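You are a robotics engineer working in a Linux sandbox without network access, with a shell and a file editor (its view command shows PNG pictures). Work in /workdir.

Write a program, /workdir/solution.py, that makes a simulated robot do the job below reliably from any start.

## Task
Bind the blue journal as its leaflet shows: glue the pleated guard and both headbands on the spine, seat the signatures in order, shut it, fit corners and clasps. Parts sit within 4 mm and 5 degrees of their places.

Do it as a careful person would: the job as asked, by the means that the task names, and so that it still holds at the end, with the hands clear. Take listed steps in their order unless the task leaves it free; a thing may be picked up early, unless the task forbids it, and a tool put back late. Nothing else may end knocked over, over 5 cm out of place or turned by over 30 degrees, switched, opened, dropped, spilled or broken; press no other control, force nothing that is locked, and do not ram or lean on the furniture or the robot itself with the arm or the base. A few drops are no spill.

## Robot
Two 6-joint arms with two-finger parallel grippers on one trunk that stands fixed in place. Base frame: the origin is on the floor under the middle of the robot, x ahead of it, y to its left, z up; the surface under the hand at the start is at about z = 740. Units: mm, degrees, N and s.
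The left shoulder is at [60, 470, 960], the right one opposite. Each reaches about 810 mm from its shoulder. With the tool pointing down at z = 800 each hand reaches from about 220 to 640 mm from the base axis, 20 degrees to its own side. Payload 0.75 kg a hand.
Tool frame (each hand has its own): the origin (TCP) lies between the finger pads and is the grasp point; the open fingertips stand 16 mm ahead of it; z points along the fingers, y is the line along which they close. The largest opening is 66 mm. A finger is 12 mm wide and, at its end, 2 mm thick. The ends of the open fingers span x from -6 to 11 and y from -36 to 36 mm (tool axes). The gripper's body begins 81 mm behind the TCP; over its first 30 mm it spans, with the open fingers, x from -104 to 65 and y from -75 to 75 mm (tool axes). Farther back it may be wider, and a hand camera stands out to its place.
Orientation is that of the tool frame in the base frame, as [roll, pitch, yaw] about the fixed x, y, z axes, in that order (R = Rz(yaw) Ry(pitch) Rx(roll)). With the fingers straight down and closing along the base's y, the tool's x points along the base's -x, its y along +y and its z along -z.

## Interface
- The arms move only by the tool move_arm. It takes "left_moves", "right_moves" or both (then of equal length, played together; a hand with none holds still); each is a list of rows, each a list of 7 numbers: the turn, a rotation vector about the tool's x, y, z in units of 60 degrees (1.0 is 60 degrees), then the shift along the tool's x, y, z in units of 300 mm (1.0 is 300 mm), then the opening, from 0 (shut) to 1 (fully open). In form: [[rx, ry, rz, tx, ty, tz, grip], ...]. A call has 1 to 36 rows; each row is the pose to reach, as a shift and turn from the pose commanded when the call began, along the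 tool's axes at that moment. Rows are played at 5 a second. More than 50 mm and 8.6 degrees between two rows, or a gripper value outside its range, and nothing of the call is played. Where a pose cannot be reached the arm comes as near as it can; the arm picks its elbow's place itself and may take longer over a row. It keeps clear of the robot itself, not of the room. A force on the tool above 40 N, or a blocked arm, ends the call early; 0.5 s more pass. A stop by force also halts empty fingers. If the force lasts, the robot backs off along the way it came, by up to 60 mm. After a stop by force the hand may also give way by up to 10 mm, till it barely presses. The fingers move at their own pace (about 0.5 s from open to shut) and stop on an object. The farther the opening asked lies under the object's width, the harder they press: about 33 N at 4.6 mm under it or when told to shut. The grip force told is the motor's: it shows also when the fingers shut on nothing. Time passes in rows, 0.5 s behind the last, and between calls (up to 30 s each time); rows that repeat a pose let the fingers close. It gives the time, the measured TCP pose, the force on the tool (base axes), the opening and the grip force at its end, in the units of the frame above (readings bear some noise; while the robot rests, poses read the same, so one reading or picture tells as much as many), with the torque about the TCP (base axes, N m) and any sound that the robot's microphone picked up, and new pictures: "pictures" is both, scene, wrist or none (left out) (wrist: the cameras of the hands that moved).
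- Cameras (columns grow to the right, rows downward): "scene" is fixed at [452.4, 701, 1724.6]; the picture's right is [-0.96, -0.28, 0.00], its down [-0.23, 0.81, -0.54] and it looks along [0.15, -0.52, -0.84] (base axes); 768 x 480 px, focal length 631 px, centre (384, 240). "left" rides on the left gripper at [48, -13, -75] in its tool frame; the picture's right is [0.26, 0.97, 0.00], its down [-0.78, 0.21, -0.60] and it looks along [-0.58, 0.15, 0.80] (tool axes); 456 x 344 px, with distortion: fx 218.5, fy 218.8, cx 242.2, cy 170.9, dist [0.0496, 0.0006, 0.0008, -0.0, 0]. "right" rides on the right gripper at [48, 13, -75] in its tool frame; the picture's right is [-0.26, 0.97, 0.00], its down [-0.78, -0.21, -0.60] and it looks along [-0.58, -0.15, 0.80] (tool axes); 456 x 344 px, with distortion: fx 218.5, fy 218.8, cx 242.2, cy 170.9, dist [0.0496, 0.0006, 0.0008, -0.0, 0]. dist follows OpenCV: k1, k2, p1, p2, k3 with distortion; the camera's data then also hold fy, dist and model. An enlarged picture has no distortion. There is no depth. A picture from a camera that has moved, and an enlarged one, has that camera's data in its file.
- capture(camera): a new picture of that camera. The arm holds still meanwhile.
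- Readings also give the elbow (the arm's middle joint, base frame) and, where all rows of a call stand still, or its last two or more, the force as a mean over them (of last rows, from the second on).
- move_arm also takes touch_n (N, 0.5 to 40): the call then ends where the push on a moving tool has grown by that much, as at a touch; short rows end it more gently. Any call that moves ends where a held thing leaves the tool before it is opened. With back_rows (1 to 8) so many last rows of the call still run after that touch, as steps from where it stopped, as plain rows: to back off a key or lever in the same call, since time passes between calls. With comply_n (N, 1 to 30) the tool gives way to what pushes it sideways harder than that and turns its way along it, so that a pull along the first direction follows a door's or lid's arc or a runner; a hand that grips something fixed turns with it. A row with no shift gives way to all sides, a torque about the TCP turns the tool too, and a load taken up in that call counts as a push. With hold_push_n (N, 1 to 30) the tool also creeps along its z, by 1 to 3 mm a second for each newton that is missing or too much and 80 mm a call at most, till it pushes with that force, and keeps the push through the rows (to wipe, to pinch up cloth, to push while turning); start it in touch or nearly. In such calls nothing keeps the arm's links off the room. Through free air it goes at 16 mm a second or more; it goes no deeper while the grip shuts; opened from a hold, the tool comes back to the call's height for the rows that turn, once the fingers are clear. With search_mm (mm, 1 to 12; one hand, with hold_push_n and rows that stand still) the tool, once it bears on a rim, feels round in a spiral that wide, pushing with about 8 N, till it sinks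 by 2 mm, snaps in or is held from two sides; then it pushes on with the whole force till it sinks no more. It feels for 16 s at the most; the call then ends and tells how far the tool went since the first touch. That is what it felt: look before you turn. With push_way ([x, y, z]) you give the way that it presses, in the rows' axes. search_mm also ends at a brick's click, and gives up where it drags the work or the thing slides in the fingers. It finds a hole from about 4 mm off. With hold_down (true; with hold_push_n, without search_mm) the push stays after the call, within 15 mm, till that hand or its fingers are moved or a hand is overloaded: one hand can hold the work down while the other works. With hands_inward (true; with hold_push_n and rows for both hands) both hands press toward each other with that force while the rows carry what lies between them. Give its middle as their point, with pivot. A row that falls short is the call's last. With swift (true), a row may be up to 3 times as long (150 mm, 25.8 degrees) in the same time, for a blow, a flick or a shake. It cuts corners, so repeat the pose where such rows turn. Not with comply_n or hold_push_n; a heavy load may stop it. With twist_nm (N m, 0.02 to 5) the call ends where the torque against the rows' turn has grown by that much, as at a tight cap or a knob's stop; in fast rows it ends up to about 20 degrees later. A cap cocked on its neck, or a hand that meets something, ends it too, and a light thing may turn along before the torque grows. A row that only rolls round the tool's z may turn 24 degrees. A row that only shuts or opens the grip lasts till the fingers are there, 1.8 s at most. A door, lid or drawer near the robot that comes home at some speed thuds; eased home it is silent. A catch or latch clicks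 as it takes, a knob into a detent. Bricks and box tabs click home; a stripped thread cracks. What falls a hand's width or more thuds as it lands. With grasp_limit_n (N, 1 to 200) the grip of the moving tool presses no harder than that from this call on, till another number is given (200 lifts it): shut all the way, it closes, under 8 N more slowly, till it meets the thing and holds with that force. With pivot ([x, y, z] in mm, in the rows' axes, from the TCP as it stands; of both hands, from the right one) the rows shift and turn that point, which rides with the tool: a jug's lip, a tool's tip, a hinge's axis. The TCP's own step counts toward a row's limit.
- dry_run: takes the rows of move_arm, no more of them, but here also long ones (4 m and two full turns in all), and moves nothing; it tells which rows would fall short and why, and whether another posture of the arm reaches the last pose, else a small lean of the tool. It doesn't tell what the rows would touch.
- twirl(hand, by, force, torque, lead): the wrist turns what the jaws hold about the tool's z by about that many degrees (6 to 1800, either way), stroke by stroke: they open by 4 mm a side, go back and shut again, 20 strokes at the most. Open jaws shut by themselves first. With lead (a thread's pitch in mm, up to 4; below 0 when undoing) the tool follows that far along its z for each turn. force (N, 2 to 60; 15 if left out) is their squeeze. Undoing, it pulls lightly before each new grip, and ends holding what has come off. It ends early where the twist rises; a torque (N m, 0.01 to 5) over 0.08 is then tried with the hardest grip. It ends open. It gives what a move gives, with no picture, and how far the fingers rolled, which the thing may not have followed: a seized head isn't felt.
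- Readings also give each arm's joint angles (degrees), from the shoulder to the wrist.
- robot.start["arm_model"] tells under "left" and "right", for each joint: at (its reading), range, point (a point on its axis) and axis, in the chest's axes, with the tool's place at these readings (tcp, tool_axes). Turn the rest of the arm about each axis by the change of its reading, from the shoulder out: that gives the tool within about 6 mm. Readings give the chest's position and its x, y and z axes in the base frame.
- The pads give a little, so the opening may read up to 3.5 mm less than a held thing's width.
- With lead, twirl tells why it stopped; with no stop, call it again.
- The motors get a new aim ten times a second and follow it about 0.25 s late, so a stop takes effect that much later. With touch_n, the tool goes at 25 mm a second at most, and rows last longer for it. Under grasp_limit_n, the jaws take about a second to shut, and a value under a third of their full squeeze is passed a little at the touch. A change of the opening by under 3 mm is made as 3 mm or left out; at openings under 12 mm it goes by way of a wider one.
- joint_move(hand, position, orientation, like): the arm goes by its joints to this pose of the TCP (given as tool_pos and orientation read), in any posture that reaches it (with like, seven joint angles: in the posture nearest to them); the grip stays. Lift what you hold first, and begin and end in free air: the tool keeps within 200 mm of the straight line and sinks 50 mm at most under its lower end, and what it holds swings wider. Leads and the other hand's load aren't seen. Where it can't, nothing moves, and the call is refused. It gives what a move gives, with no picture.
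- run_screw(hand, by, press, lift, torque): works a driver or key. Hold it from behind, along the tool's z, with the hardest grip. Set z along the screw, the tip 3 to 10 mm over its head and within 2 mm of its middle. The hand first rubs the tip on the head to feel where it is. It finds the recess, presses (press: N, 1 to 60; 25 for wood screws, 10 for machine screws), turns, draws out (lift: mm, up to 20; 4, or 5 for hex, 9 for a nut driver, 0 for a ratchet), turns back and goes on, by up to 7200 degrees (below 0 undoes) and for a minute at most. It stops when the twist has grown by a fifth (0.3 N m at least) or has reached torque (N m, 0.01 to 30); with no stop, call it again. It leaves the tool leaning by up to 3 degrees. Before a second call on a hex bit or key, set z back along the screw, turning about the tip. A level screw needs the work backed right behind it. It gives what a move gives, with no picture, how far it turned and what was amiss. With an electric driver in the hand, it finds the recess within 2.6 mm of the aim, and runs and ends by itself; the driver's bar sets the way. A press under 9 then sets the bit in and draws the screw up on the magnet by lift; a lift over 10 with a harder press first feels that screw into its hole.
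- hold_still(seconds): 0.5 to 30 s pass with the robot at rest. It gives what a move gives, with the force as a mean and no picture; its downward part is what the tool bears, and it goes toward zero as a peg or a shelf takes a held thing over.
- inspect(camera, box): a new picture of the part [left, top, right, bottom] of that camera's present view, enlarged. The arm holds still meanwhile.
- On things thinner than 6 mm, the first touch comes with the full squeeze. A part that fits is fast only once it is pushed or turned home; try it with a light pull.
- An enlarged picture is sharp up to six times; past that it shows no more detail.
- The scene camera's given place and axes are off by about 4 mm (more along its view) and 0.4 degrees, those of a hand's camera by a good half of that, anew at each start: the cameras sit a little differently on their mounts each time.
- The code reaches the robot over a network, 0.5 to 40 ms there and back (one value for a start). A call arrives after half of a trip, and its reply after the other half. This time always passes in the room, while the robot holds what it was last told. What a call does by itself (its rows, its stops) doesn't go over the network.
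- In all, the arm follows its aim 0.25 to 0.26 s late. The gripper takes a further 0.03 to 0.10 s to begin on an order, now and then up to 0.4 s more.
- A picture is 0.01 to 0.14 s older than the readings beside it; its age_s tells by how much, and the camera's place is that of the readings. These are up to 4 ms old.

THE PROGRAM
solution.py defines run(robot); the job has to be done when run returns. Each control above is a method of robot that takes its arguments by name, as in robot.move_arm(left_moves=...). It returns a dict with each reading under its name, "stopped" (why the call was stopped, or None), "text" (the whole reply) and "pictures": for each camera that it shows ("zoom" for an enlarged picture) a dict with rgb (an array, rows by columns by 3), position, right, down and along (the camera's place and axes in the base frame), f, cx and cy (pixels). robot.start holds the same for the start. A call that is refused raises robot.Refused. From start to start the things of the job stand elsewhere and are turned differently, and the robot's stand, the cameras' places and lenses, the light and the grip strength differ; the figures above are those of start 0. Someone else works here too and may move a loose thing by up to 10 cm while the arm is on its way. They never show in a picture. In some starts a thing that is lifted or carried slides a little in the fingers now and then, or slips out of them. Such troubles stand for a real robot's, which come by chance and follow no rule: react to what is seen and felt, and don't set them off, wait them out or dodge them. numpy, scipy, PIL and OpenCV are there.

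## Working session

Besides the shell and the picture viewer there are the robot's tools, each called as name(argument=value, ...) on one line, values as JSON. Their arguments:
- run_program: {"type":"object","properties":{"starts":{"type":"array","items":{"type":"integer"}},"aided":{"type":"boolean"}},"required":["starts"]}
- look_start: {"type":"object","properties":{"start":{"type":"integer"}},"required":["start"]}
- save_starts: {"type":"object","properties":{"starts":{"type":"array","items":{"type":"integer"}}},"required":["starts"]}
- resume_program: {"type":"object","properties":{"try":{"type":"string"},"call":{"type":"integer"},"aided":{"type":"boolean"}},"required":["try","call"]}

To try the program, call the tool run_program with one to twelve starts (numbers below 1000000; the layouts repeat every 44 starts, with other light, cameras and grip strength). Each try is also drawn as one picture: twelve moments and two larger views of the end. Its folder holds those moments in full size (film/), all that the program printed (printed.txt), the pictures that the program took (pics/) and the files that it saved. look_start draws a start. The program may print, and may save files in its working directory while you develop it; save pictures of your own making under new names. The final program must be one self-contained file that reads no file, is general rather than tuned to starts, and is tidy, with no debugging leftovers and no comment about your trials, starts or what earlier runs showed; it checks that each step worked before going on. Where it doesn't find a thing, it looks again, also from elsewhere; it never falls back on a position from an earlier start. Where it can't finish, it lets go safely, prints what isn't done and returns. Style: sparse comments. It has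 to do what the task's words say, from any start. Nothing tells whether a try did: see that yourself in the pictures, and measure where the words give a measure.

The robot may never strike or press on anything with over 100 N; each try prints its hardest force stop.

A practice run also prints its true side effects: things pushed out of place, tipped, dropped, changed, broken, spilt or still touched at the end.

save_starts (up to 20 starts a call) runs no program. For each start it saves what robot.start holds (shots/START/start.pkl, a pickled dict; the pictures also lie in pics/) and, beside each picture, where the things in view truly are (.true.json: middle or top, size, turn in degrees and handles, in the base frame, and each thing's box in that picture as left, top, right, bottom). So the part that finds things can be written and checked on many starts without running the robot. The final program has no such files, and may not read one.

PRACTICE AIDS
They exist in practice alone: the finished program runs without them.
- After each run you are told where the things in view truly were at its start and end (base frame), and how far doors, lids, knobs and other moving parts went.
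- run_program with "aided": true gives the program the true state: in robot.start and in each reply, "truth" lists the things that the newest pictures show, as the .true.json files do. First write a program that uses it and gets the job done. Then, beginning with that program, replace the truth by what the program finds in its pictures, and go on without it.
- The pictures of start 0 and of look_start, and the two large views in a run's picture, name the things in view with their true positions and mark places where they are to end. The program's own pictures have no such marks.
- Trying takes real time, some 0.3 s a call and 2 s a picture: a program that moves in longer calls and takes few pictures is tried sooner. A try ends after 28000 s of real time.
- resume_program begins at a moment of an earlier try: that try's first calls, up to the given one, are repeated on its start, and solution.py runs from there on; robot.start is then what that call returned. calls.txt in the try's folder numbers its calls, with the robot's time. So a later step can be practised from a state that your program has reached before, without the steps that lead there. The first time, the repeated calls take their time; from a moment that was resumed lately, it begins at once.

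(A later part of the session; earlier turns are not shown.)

View /workdir/runs/072_start1143/film.png

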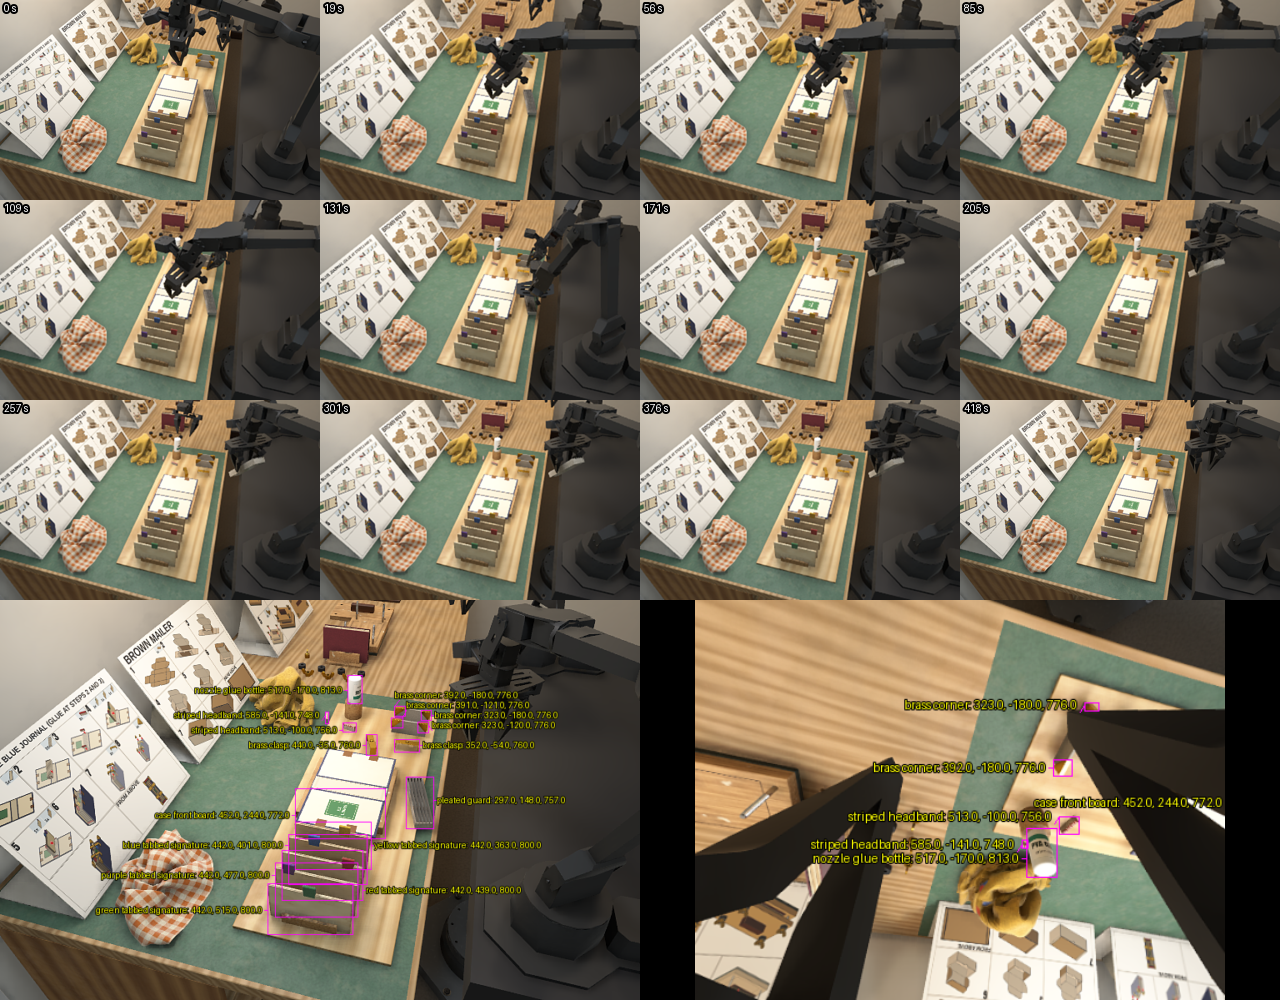

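```bash
cd /workdir && cat src/h_grasp.py
```

```text
# ---------------------------------------------------------------- taking and setting down

Hold = namedtuple('Hold', 'point axis width cost')
Grip = namedtuple('Grip', 'pose width opening approach twist', defaults=(None, 0))
Plan = namedtuple('Plan', 'cost grip goal awkwardness')
HOLDS = {
    GUARD: [Hold((x, 0, 9), Y, 37.4, abs(x) / 15) for x in (0, -20, 20, -40, 40)],
    BAND: [Hold((x, 0, z), Y, 36, abs(x) / 2 + (z - 10) / 3) for x in (0, -2, 2, -4, 4) for z in (10, 13, 15)],
    CLASP: [Hold((0, 0, -6), Y, 57.8, 0)],
    CORNER: [Hold((-8, 0, -5), Y, 7.2, 0)],
    BOTTLE: [Hold((0, 0, 70), rot(a * Z) @ Y, 34, 0) for a in range(0, 180, 15)],
    **{SIGNATURES[colour]: [Hold((tab + x, 0, 100), Y, 4.8, abs(x) / 4) for x in (0, -3, 3)] for colour, tab in TAB.items()}}
# For moving a part out of an awkward place.
SPARE_HOLDS = {
    GUARD: HOLDS[GUARD] + [Hold((x, 0, 13), Y, 37.4, 1 + abs(x) / 15) for x in (0, -30, 30, -55, 55)],
    BAND: [Hold((x, 0, z), Y, 36, abs(x) / 4) for x, z in ((0, 10), (0, 13), *product((-4.5, 4.5), (10, 5)))]
    + [Hold((0, y, z), X, 8, abs(y) / 8) for y, z in ((0, 11), (-9, 11), (9, 11), (0, 5))]
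    + [Hold((x, 0, 8), Z, 16, 1) for x in (-4.5, 4.5)],
    CLASP: HOLDS[CLASP] + [Hold((0, y, -1), X, 15.8, 1 + abs(y) / 15) for y in (0, -15, 15)]}


def stances(part):
    """The ways to lay a loose part down, upright first."""
    return [UPRIGHT] + [ON_SIDE, ON_SIDE.T] * (part.shape is not GUARD) + [UPTURNED] * bool(part.R[2, 2] < -0.5)


def pinching(point, R):
    return pose(np.asarray(point, float) - R @ PINCH, R)


def slant(T):
    return np.degrees(np.arccos(np.clip(-T[2, 2], -1, 1)))


def strain(hand, T):
    """The cost of how far the hand leans at T, and how near it is to the ends of its reach there or a little higher."""
    return (slant(T) / 25) ** 2 + 80 / max(min(hand.ease(above(T, up)) for up in (0, 25)), 0.01)


def close_ups(shape, poses):
    """Lists of points to be seen together: a part at those poses, and each end of the guard."""
    points, x = np.vstack([apply(T, shape.corners) for T in poses]), np.tile(shape.corners[:, 0], len(poses))
    return [points] + [points[way * x > 70] for way in (1, -1) if shape is GUARD]


class Handler(Finder):
    def plan(self, hand, part, goals, holds=None, lift=25, yielding=(), twist=0):
        """The best Plan to take the part and bring it to one of the goals (given by its index); its cost is inf if there is none.

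        With a twist, the fingers come turned by that much; they swing the part round as they shut, or hold it askew."""
        options = []
        for hold in holds or HOLDS[part.shape]:
            start = nudge(part.T @ pose(hold.point), np.r_[0, 0, 0, twist * Z]) @ inv(pose(hold.point))
            across = unit(np.cross(hold.axis, Z if abs(hold.axis[2]) < 0.5 else X))
            for z in (rot(turn * hold.axis) @ across for turn in range(0, 360, 5)):
                for y in (hold.axis, -hold.axis) if start[2, :3] @ z < -0.45 else ():
                    G = pinching(hold.point, np.c_[np.cross(y, z), y, z])
                    first = min(hand.ease(over(start @ G, up)) for up in (0, lift))
                    for k, goal in enumerate(goals) if first > 2 else ():
                        ease = min(first, *(hand.ease(above(goal @ G, up)) for up in (0, lift))) if slant(goal @ G) < 63 else 0
                        if ease > 2:
                            pick = (slant(start @ G) / 25) ** 2
                            cost = pick + (slant(goal @ G) / 25) ** 2 + 80 / ease + hold.cost
                            options.append((cost, pick + 80 / first, start @ G, G, hold.width, k))
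        best = Plan(np.inf, None, None, np.inf)
        for cost, pick, T, G, width, k in sorted(options, key=lambda option: option[0])[:700]:
            if cost < best.cost:
                cost += self.squeeze(hand, goals[k] @ G, (width - 1, width + 4), [part, *yielding], 0, 2 * (best.cost - cost)) / 2
            for spare in (10, 6, 4, 2.5) if cost < best.cost else ():
                opening, tight = min(width + 2 * spare + abs(twist) / 2, 66), 2 / spare - 0.2
                tight += self.squeeze(hand, T, [opening], [], 0.7, best.cost - cost - tight)
                if cost + tight < best.cost:
                    best = Plan(cost + tight, Grip(G, width, opening, inv(part.T) @ T, abs(twist)), k, pick + tight)
        self.note('plan', None, what=part.name, n=len(options), **(dict(twist=twist) if twist else {}), **(dict(cost=best.cost, awk=best.awkwardness, slants=[slant(T @ best.grip.pose) for T in (part.T, goals[best.goal])], at=apply(best.grip.pose, PINCH), open=best.grip.opening) if best.grip else {}))
        return best

    def squeeze(self, hand, T, gaps, but, least, most):
        """The cost of how tight it is for the gripper at T and over it; inf under the least room or over the most cost."""
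        cost = 0
        for up, gap in product((0, 10, 25, 50), gaps):
            room = self.room(hand, over(T, up), gap, but, 4) if cost < most else 0
            if room <= least:
                return np.inf
            cost = max(cost, 3 / room - 0.75)
        return cost

    def entry(self, hand, T, gap):
        """How far over T the gripper is free to move about."""
        return next((up for up in range(4, 120, 2) if all(
            self.room(hand, pose(d) @ over(T, up), gap, most=2) > 1.5 for d in 3 * np.array([X, -X, Y, -Y]))), 120)

    def hover(self, hand, T, height):
        return next((over(T, up) for up in range(int(height), 0, -5) if hand.ease(over(T, up)) > 3), T)

    def see(self, hands, part, also=(), spots=None):
        """Looks, and makes sure that the part is there."""
        fit = self.look(hands, [part, *also], spots)
        if fit.share(part) < 0.3 and fit.length(part)[1] > 60:
            raise Trouble(f'the {part.name} is not where it was')
        return fit

    def check_on(self, hand, part):
        try:
            self.see([hand], part)
        except Trouble:
            self.doubt(part)
            raise

    def take(self, hand, part, grip, force=200, lift=35):
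        """A loose part is lifted away from the binding board's near edge, which may jut out over the table's."""
        try:
            self.reach_for(hand, part, grip)
            hand.jaws(0, grasp_limit_n=force)
            self.note('take', None, hand, part=part, end=gap_between(part.T @ grip.approach, hand.tool.T), gap=hand.gap)
            skews = np.radians(np.linspace(0, grip.twist))
            misses = np.abs((grip.width + 11 * np.sin(skews)) / np.cos(skews) - 0.8 - hand.gap)
            if misses.min() > 2.2:
                raise Trouble(f'the fingers missed the {part.name}')
        except Trouble:
            self.doubt(part)
            raise
        self.clasped(hand, part, grip._replace(pose=between(grip.pose, grip.approach, misses.argmin() / len(misses))))
        up = self.hover(hand, hand.meant, lift)
        inward = pose(max(-105 - apply(inv(self.board.T), part.middle)[0], 0) * self.board.R[:, 0]) @ up
        free = part.shape in LOOSE and all(self.room(hand, between(hand.meant, inward, t), most=2) > 1 for t in (0.25, 0.5, 0.75, 1))
        hand.line(inward if free and hand.ease(inward) > 3 else up, 7)

    def reach_for(self, hand, part, grip):
        at = lambda up: over(part.T @ grip.approach, up)
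        hand.jaws(grip.opening)
        up = max(self.entry(hand, at(0), grip.opening), 8)
        self.travel(hand, self.hover(hand, at(0), up + 40))
        self.see([hand], part)
        self.travel(hand, self.hover(hand, at(0), up + 12))
        run = (at(0) - at(12))[:3, 3]
        hand.settle(at(up), run, tries=1)
        self.see([hand], part)
        if hand.ease(at(0)) < 0 or self.room(hand, at(0), most=1) < -0.7:
            raise Trouble(f'the {part.name} has to be taken in another way')
        hand.settle(at(up), run, 0.9)
        hand.step(at(0))

    def clasped(self, hand, part, grip):
        """The shut fingers have centred the part and squared it to their faces."""
        if part.shape in LOOSE and part.parent is self.board:
            part.origin = part.local
        part.taken = inv(self.board.T) @ hand.tool.T
        sway = np.sqrt(turned(part.cov, hand.tool.R.T @ part.parent.R)[4, 4]) + part.shape.radius / 200
        part.attach(hand.tool)
        hand.held, hand.held_gap = part, hand.gap
        off = gap_between(part.local @ grip.approach @ pose(PINCH), pose(PINCH)) * [1, 0, 1, 0, 1, 0]
        part.local = nudge(pose(PINCH), off) @ inv(grip.pose @ pose(PINCH))
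        reach, up = carry(part.local[:3, 3] - PINCH), hand.tool.R[2]
        swung = grip.twist * np.array([np.r_[0, 0, 0, up / 5], np.r_[np.cross(up, Y) / 3, 0, 0, 0]])
        part.cov = reach @ (spread((0.8, 0.25, 0.8), (0.3, sway, 0.4)) + swung.T @ swung) @ reach.T
        part.play = reach @ spread((0.3, 0.05, 0.3), (0.05, part.shape.radius / 300, 0.05)) @ reach.T
        part.stray = reach @ spread((4, 0.5, 4), (0.5, 8, 0.5)) @ reach.T

    def watch(self, hand, target, T, yaw=70):
        """Sets the other hand where it sees the target while this one works at T; gives the hands that see it."""
        helper = hand.mate
        busy = [solid for up in (0, 60) for solid in hand.solids(above(T, up), 66)]
        view = self.viewpoint(helper, target, 230, 25, -yaw * helper.side, busy)
        if view is None:
            return [hand]
        elsewhere = (np.abs(gap_between(view, helper.meant)) > [30, 30, 30, 7, 7, 7]).any()
        if elsewhere or clearance(helper.solids(helper.meant, 66), busy, APART) < APART:
            if helper.gap < 60:
                helper.jaws(66)
            self.travel(helper, view)
        return [hand, helper]

    def approach(self, hand, there, target, T):
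        """Goes there, with the other hand set to watch; if that has had to make way, it comes back."""
        for _ in range(2):
            eyes = self.watch(hand, target, T)
            post = hand.mate.goal
            self.travel(hand, there)
            if hand.mate.goal is post:
                return eyes
            self.note('sent away', None)
        return [hand]

    def bring(self, hand, goal, up, also=(), run=-12 * Z):
        """Brings what the hand holds to that height over its goal, a function that gives the pose it is to have."""
        part = hand.held
        target = lambda: goal() @ inv(part.local)
        spots = lambda: close_ups(part.shape, [part.T, goal()])
        eyes = self.approach(hand, self.hover(hand, pose(-2 * run * [1, 1, 0]) @ target(), up + 30),
                             apply(above(goal(), up), part.shape.middle), target())
        self.see(eyes, part, [self.spine, *also], spots())
        self.travel(hand, pose(-run) @ above(target(), up))
        hand.settle(above(target(), up), run, tries=1)
        self.see(eyes, part, [self.spine, *also], spots())
        hand.settle(above(target(), up), run)
        self.note('bring', None, hand, part=part, miss=gap_between(above(target(), up), hand.tool.T))

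    def lower(self, hand, T, end, most_lag=4.5):
        """Goes down in short steps to that height over T, unless it is held up; gives how far it stays above that."""
        start, up = hand.meant, hand.meant[2, 3] - T[2, 3]
        for height in np.linspace(up, end, int((up - end) / 3) + 2)[1:]:
            hand.step(between(start, above(T, end), (up - height) / (up - end)))
            lag = hand.tool.p[2] - hand.meant[2, 3]
            self.note('down', None, miss=np.r_[height, hand.tool.p - hand.meant[:3, 3]])
            if lag > most_lag + 2 * (height < up - 12):
                break
            hand.adapt(0.5 * (height > 1 and lag < 1.5))
        self.note('lower', None, hand, part=hand.held, miss=gap_between(hand.tool.T, T))
        return hand.tool.p[2] - T[2, 3] - end

    def edge_over(self, hand, T):
        """Moves sideways, just above the glue, till the hand is over T; gives how far it is still off."""
        for tries_left in (2, 1, 0):
            miss = (T[:3, 3] - hand.tool.p) * [1, 1, 0]
            off, touching = np.linalg.norm(miss @ self.spine.R * [1, 0.7, 0]), hand.tool.p[2] < T[2, 3] + 1
            self.note('down', None, miss=np.r_[tries_left, hand.tool.p - T[:3, 3]])
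            if off < 1 or not tries_left or (touching and off < 1.8):
                return off * (not touching)
            hand.step(above(pose(miss) @ hand.meant, 2 * touching))

    def release(self, hand, parent, up=40):
        part, hand.held = hand.held, None
        part.attach(parent)
        part.cov, part.play, part.stray = spread(1, 1), spread(0.2, 0.3), None
        gaps = [hand.held_gap + more for more in (13, 9, 7)]
        hand.jaws(next((gap for gap in gaps if self.room(hand, hand.tool.T, gap, [part], 1) > 0.5), gaps[-1]))
        hand.line(self.hover(hand, hand.meant, up), 8)

    def set_down(self, hand, local, up=10):
        """Puts what the hand holds at that pose on the binding board.

        A loose part that touches early again and again, with all the others in view, merely hangs askew and is let go."""
        part = hand.held
        target = lambda: self.board.T @ local @ inv(part.local)
        self.travel(hand, self.hover(hand, target(), up + 25))
        known = len(self.parts)
        self.see([hand], part)
        if len(self.parts) < known:
            raise Trouble('something has been moved')
        aims = [target()]
        if part is self.bottle:
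            across = unit(np.cross(target()[:3, 1], Z))
            aims = [self.board.T @ part.taken] + [pose(aside * across) @ target() for aside in (0, -2, 2)]
        for T in aims:
            hand.settle(above(T, up), tolerance=0.9)
            if self.lower(hand, T, -2) < 6 + 4 * part.balked:
                break
            hand.line(above(T, up), 6)
        else:
            part.balked += part.shape in LOOSE
            self.unsettle(part.shape in LOOSE)
            raise Trouble(f'the {part.name} cannot be set down there')
        self.release(hand, self.board, up + 35)
        if part.shape in LOOSE:
            local = self.resting(part.shape, apply(local, part.shape.middle), rot(-tipping(local)) @ local[:3, :3])
        part.local, part.cov, part.play, part.balked = local, 3 * FLAT, 0.1 * FLAT, 0
        self.check_on(hand, part)

    def free_places(self, hand, part, face):
        """For each turn of the part, the roomiest place on the binding board that is in good reach.

        A headband is stood up on the open back board, where the hand has room to lean; it is laid there with its roll in reach."""
        cover = self.covers[1]
        inward = (shoulder(hand.side) - apply(cover.T, 74 * Y)) * [1, 1, 0]
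        high = part.shape is BAND and face is not UPRIGHT and cover.R[2, 2] > 0.99 and np.linalg.norm(inward) < 530
        spots = np.array(list(product(range(-100, 101, 10), range(-370, -139, 10), [DECK])))
        if high:
            spots = apply(self.spine.local @ cover.local, [(x, 74, 0) for x in (0, 25, -25, 50, -50)])
        others = apply(inv(self.board.T), np.vstack([apply(b.T, b.shape.probes) for b in self.things([part, self.table])]))
        tree = cKDTree(others[others[:, 2] > spots[0, 2] + 2, :2])
        far = np.linalg.norm((apply(self.board.T, spots) - shoulder(hand.side))[:, :2], axis=1)
        for R in (rot(yaw * Z) @ face for yaw in range(0, 360, 30)):
            foot = spots[:, None] + (part.shape.probes[::len(part.shape.probes) // 40] - part.shape.middle) @ R.T
            room = np.minimum(tree.query(foot[..., :2])[0].min(1), 70) * on_deck(foot, 6).all(1)
            best = np.argmax(room - np.maximum(far - 500, 0) / 4 - 1000 * (room < 10))
            if room[best] >= 10 and not (high and R[:, 2] @ unit(inward) < -0.2):
                yield self.resting(part.shape, spots[best], R)

    def place_for(self, hand):
        """A free place for the loose part in the hand."""
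        def cost(place):
            T = self.board.T @ place @ inv(part.local)
            return strain(hand, T) + min(self.squeeze(hand, T, [hand.gap + 5], [part], 0, 10), 99) + 4 * (place[2, 2] < 0.5)

        part = hand.held
        self.survey()
        return min([place for face in stances(part) for place in self.free_places(hand, part, face)] or [part.origin], key=cost)

    def rearrange(self, part, limit=np.inf):
        """Moves a loose part to a free place on the binding board, upright if it can; False if it can't be taken.

        One that lay on its side is let go leaning a little, and rocks onto its foot."""
        faces = [rot(-10 * part.R[2, 0] * Y)] + stances(part)[1:] if part.R[2, 2] < 0.5 else [UPRIGHT]
        hands = sorted(self.hands, key=lambda hand: abs(part.p[1] - shoulder(hand.side)[1]) - 150 * (hand is self.right))
        for twist, hand, face in product((0, 28, -28) if limit == np.inf else [0], hands, faces):
            places = list(self.free_places(hand, part, face))
            holds = [hold for hold in SPARE_HOLDS[part.shape] if not twist or hold.width < part.shape.radius]
            plan = self.plan(hand, part, [self.board.T @ place for place in places], holds, twist=twist)
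            if plan.cost < limit:
                self.take(hand, part, plan.grip)
                self.set_down(hand, self.place_for(hand) if twist else places[plan.goal])
                return True
        return False

    def drag(self, goal):
        """Slides the binding board to that pose, one hand on a corner stand and one on the rack."""
        grips = {self.right: Grip(pinching((-95, STANDS[1], 5), lean(0)), 4, 20),
                 self.left: Grip(pinching((-42, RACK[-1], -8), rot(-2 * X) @ lean(0)), 18, 24)}
        for hand, grip in grips.items():
            hand.jaws(grip.opening)
            self.travel(hand, above(self.board.T @ grip.pose, 100))
            self.look([hand])
            T = self.board.T @ grip.pose
            hand.settle(above(T, 90), tolerance=1.5, tries=2)
            hand.line(above(T, 22), 10)
            self.look([hand], spots=[T[:3, 3] + box(25, 25, 25)])
            hand.settle(above(T, 12), -8 * Z, 1.0, 3)
            self.lower(hand, T, 0, 9)
            hand.jaws(0, grasp_limit_n=200)
            if abs(hand.gap - grip.width) > 2.5:
                raise Trouble('there is no hold on the binding board')
        self.unsettle()
        marks = apply(inv(self.board.T), [hand.tool.p for hand in grips])
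        for _ in range(3):
            now, meant = self.board.T, [hand.meant for hand in grips]
            far = np.linalg.norm(apply(goal, marks) - apply(now, marks), axis=1).max()
            if far < 2.5:
                break
            steps = [between(now, goal, t) @ inv(now) for t in np.linspace(0, 1, int(far / 6) + 2)[1:]]
            try:
                play({hand: hand.orders([hand.joints_for(D @ T) for D in steps]) for hand, T in zip(grips, meant)})
            finally:
                ends = np.array([hand.tool.p for hand in grips])
                a, b = np.diff(ends, axis=0)[0], np.diff(marks, axis=0)[0]
                R = rot(np.degrees(np.arctan2(a[1], a[0]) - np.arctan2(b[1], b[0])) * Z)
                self.board.T = pose([*(ends.mean(0) - R @ marks.mean(0))[:2], LEVEL], R)
        self.note('drag', None, miss=gap_between(self.board.T, goal), p=self.board.p)
        for hand in grips:
            hand.relax()
        for hand, grip in grips.items():
            hand.jaws(grip.opening)
            hand.shift(100 * Z, 10)
        self.doubt_hands()

    def unsettle(self, all_of_them=False):
        """Loose parts that don't lie wholly on the binding board will have to be found anew."""
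        for part in self.things():
            if part.shape in LOOSE and part.parent is self.board and (all_of_them or not self.settled(part)):
                self.doubt(part)
```

```bash
cd /workdir && cat src/f_bench.py
```

```text
# ---------------------------------------------------------------- the bench: what is where, and how to get there

FLAT = spread((1, 1, 0.02), (0.01, 0.01, 0.7))
APART, PALM_ROOM = 72, 5


def lean(angle, yaw=0):
    """The tool's axes when its fingers lean away from the robot."""
    return rot(yaw * Z) @ rot(-angle * Y) @ DOWN


def placed(bodies):
    return [(b.shape, b.T) for b in bodies]


def in_sight(eye, target, solids, but):
    """Whether nothing lies between the eye and the target, but within that distance of it."""
    far = np.linalg.norm(target - eye)
    return all(shape.cast(apply(inv(T), eye), ((target - eye) / far @ T[:3, :3])[None])[0][0] > far - but for shape, T in solids)


class Bench:
    def __init__(self, robot):
        self.robot = robot
        self.left, self.right = self.hands = Hand(robot, 'left'), Hand(robot, 'right')
        self.left.mate, self.right.mate = self.right, self.left
        self.scene = Frame(picture_pose(robot.start['pictures']['scene']))
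        self.scene_cov = spread(4, 0.4)
        self.table = Body('table', TABLE, pose([500, 0, LEVEL]))
        self.board = Body('binding board', BOARD, pose([500, 90, LEVEL]))
        self.spine = Body('case', SPINE, parent=self.board)
        self.spine.cov = self.spine.play = 0.2 * FLAT
        self.covers = [Body('front board', FRONT, parent=self.spine), Body('back board', BACK, parent=self.spine)]
        for cover, yaw in zip(self.covers, (0, 180)):
            cover.local = pose(R=rot(yaw * Z)) @ pose(23 * Y)
            cover.cov = cover.play = spread(0.01, (1, 0.01, 0.01))
        self.trunk = Body('trunk', TRUNK)
        self.parts, self.obstacles = [], [self.trunk]

    def add(self, name, shape, local, cov, play=0.1 * FLAT):
        part = Body(name, shape, self.board.T @ local, self.board)
        part.cov, part.play, part.origin, part.seating = cov, play, local, (cov, play)
        self.parts.append(part)
        return part

    def things(self, but=()):
        """All that stands on the table."""
        return [b for b in [self.table, self.board, self.spine] + self.covers + self.parts
                if b not in but and not any(b.rides(h.tool) for h in self.hands)]

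    def arms(self):
        return [b for h in self.hands for b in h.fingers + h.limbs + [h.palm, h.held] if b]

    def everything(self):
        return self.things() + self.arms()

    # -- seeing

    def scene_view(self, points=None):
        return zoomed(self.robot, 'scene', self.robot.start['pictures']['scene'], self.scene, points, 4)

    def find(self, thing, marks, radius, yaws):
        """Finds the binding board or the case in the scene camera's view, by those marks on it."""
        view, before = self.scene_view(), (thing.T, self.scene.T)
        thing.T = scan(view, marks, self.things(), thing, radius, 7, yaws)[0][1]
        search([view], marks, self.everything(), thing, 4 * FLAT)
        ends = [box(140, (0, y), 10) for y in (390, -390)] if thing is self.board else [box(90, 140, (0, 110))]
        views = [view] + [self.scene_view(apply(thing.T, end)) for end in ends]
        priors = {thing: (thing.T, 16 * FLAT), self.scene: (self.scene.T, self.scene_cov)}
        fit = refine(views, marks, self.everything(), priors)
        self.note('find', None, what=thing.name, share=fit.share(), p=thing.p, yaw=heading(thing.T))
        if fit.share() < 0.5:
            thing.T, self.scene.T = before
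            return False
        self.scene_cov = spread(0.5, 0.03)
        return True

    def find_board(self, radius, yaws, but=()):
        marks = [b for b in self.marks() if b not in but]
        if not (self.find(self.board, marks, radius, yaws) or self.find(self.board, marks, 300, range(-32, 33, 4))):
            raise Trouble('the binding board is not to be found')
        self.doubt_hands()

    def doubt_hands(self):
        """The hands are calibrated by the binding board, so they take over what is unsure about its place."""
        for hand in self.hands:
            hand.cov[6:12, 6:12] += spread((1.5, 1.5, 0), (0, 0, 0.2))

    def marks(self):
        """The things whose places are known well enough to find a camera by them."""
        return [b for b in self.things([self.table]) if b.cov is None or np.trace(b.cov[:3, :3]) < 3]

    def locate(self, hand):
        """Finds the hand from its whole view, and gives that."""
        view, world, marks = hand.picture(), self.everything(), self.marks()
        T, cov = hand.prior()
        best = 0, T
        for k in range(3):
            hand.tool.T = T
            if k or np.trace(cov[:3, :3]) > 9:
                search([view], marks, world, hand.tool, cov * (1 + k), tries=3000)
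                search([view], marks, world, hand.tool, spread(2, 0.7))
            fit = refine([view], marks, world, {hand.tool: (T, cov)})
            if fit.share() > best[0]:
                best = fit.share(), hand.tool.T
            if fit.share() > 0.62:
                break
        hand.tool.T = best[1] if best[0] > 0.45 else T
        self.note('locate', view, hand, share=best[0], n=fit.length()[1], d=gap_between(best[1], T))
        if best[0] <= 0.45 and fit.length()[1] > 500:
            raise Trouble('the binding board is not where it was')
        return view

    def look(self, hands, things=(), spots=None):
        """Fits the hands and the things to new pictures of the spots (lists of points; else the things themselves)."""
        views, priors = [], {}
        for hand in hands:
            priors[hand.tool] = hand.prior()
            views += [self.locate(hand)] + [hand.picture(p) for p in spots or [b.corners for b in things]]
        world = self.everything()
        seen = self.marks() + [b for b in things if b not in self.marks()]
        priors.update({thing: (thing.T, turned(thing.cov + thing.play, thing.parent.R)) for thing in things})
        was = {frame: frame.local for frame in priors}

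        def fitted(priors):
            for frame in priors:
                frame.local = was[frame]
            for thing in things:
                if np.trace(priors[thing][1]) > 12:
                    search(views, [b for b in world if b.rides(thing)], world, thing, priors[thing][1], 2500)
            return refine(views, seen, world, priors, widths=(5, 3, 1.8)), {frame: frame.local for frame in priors}, priors

        fit, poses, priors = fitted(priors)
        for thing in things:
            if fit.share(thing) < 0.62:
                stray = 200 * thing.play if thing.stray is None else thing.stray
                strayed = fitted({**priors, thing: (priors[thing][0], priors[thing][1] + turned(stray, thing.parent.R))})
                if strayed[0].share(thing) > fit.share(thing) + 0.12:
                    self.note('STRAYED', None, what=thing.name, was=fit.share(thing), now=strayed[0].share(thing))
                    fit, poses, priors = strayed
        for frame, local in poses.items():
            frame.local = local
        for hand in hands:
            hand.learn(hand.tool.T, fit.cov[hand.tool])
        for thing in things:
            thing.cov = turned(fit.cov[thing], thing.parent.R.T)
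        for v in views:
            self.note('look', v, fit=fit, things=things, priors=priors, was=was, last=v is views[-1])
        return fit

    def note(self, *a, **k):
        pass

    # -- moving

    def room(self, hand, T, gap=None, but=(), most=25.0):
        """How far the gripper at T, and what it holds, is from the things on the table and from the robot."""
        gap = hand.gap if gap is None else gap
        *mine, palm = hand.solids(T, gap)
        most, others = min(most, 3 * hand.leeway(T, gap)), placed(self.things(but) + self.obstacles)
        if hand.held and hand.held not in but:
            mine.append((hand.held.shape, T @ hand.held.local))
        return clearance(mine, others, clearance([palm], others, most + PALM_ROOM) - PALM_ROOM)

    def apart(self, hand, T):
        """How far the gripper at T is from the other one."""
        return clearance(hand.solids(T, hand.gap), placed(hand.mate.fingers + [hand.mate.palm]), APART)

    def bottom(self, hand, T):
        solids = hand.solids(T, 66) + ([(hand.held.shape, T @ hand.held.local)] if hand.held else [])
        return min(apply(P, shape.corners)[:, 2].min() for shape, P in solids)

    def top(self):
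        return max(b.corners[:, 2].max() for b in self.things())

    def raised(self, hand, T, height):
        """T lifted till nothing of the hand is under that height; it leans and draws in as far as the reach asks for."""
        inward = unit((shoulder(hand.side) - T[:3, 3]) * [1, 1, 0])
        axis = T[:3, 1] * np.sign(np.cross(T[:3, 2], T[:3, 1]) @ inward)
        for k in range(30):
            P = nudge(T, np.r_[10 * max(k - 6, 0) * inward, 6 * min(k, 6) * axis])
            P = above(P, max(height - self.bottom(hand, P), 0))
            if hand.ease(P) > 4:
                return P
        return T

    def free(self, hand, start, path, need):
        dense = [hand.true_pose(q) for a, b in zip([hand.joints_for(start)] + path, path) for q in ((a + b) / 2, b)]
        least = min(self.apart(hand, start), APART) - 6
        return all(self.room(hand, T, most=need + 1) > need and self.apart(hand, T) > least for T in dense)

    def route(self, hand, start, T):
        """Joint angles from start to T through free air: directly where there is room, else over the top."""
        first, last = (min(0.7 * self.room(hand, P) - 1, 16) for P in (start, T))
        path = hand.arc(start, T)
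        if self.free(hand, start, path, max(min(first, last), min(np.linalg.norm(T[:3, 3] - start[:3, 3]) / 6 - 15, 12))):
            return path
        for height in self.top() + np.array([-75, -45, -10, 25, 85]):
            A, B = self.raised(hand, start, height), self.raised(hand, T, height)
            up, over, down = hand.straight(start, A, 22), hand.arc(A, B), hand.straight(B, T, 18)
            if self.free(hand, A, over, 16) and self.free(hand, start, up, first) and self.free(hand, B, down, last):
                return up + over + over[-1:] + down
        return None

    def get_to(self, hand, T, may_ask=True):
        """Moves to T, if there is a free way; the other hand makes way where it has to."""
        if hand.adrift:
            hand.step(hand.tool.T)
        path = self.route(hand, hand.meant, T) if self.apart(hand, T) >= APART else None
        if path is None:
            return may_ask and self.get_to(hand.mate, self.parking(hand.mate, [0]), False) and self.get_to(hand, T, False)
        if not hand.follow(path + path[-1:]):
            raise Trouble(f'the {hand.name} arm fell short on its way')
        hand.adapt(0.35)
        return True

    def travel(self, hand, T):
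        if not self.get_to(hand, T):
            raise Trouble(f'the {hand.name} arm has no free way')

    def parking(self, hand, turns=(-30, -55, 0, 25)):
        """A pose over the hand's own side of the table that is, as far as can be, out of the scene camera's way."""
        spots = apply(self.board.T, list(product((-180, -20, 140), range(-400, 401, 100), [0])))
        options = []
        for turn in turns:
            R = rot(turn * hand.side * Z)
            T = pose(shoulder(hand.side) + R @ [270, 0, 60], R @ lean(0))
            arm = hand.solids(T, 66) + [(LIMB, P) for P in limbs(hand.side, inverse(hand.side, T))]
            options.append((sum(not in_sight(self.scene.p, p, arm, 0) for p in spots), T))
        return min(options, key=lambda option: option[0])[1]

    def park(self):
        for hand in sorted(self.hands, key=lambda hand: -hand.tool.p[2]):
            self.travel(hand, self.parking(hand))

    def viewpoint(self, hand, target, distance, dip, yaw, busy=(), around=((0, 0, 0),)):
        """A pose from which the hand's camera sees the target from about that distance and direction, clear of the busy solids."""
        camera, solids, options = hand.camera.local, placed(self.things() + [self.trunk]), []
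        for more, up, side, steeper, turn in product(range(0, 250, 25), (0.4, 0.25, 0.55), (0, -0.4, 0.4),
                                                     (0, -10, 10, 20, -20, 35), (0, -15, 15, -35, 35)):
            cost = more / 50 + abs(up - 0.4) * 3 + abs(side) + abs(steeper) / 12 + abs(turn) / 18
            options.append((cost, distance + more, (side, -up, 1), dip + steeper, yaw + turn))
        for _, far, spot, down, way in sorted(options):
            sight = camera[:3, :3] @ unit(np.array(spot))
            level = DOWN @ sight
            R = lean(np.degrees(np.arctan2(-level[2], level[0])) - down)
            R = rot((way - np.degrees(np.arctan2((R @ sight)[1], (R @ sight)[0]))) * Z) @ R
            T = pose(target - R @ (camera[:3, 3] + sight * far), R)
            if (hand.ease(T) > 8 and all(in_sight(apply(T, camera[:3, 3]), target + d, solids, 15) for d in around)
                    and self.room(hand, T) > 20 and clearance(hand.solids(T, hand.gap), busy, APART + 6) > APART + 5):
                return T
        return None
```

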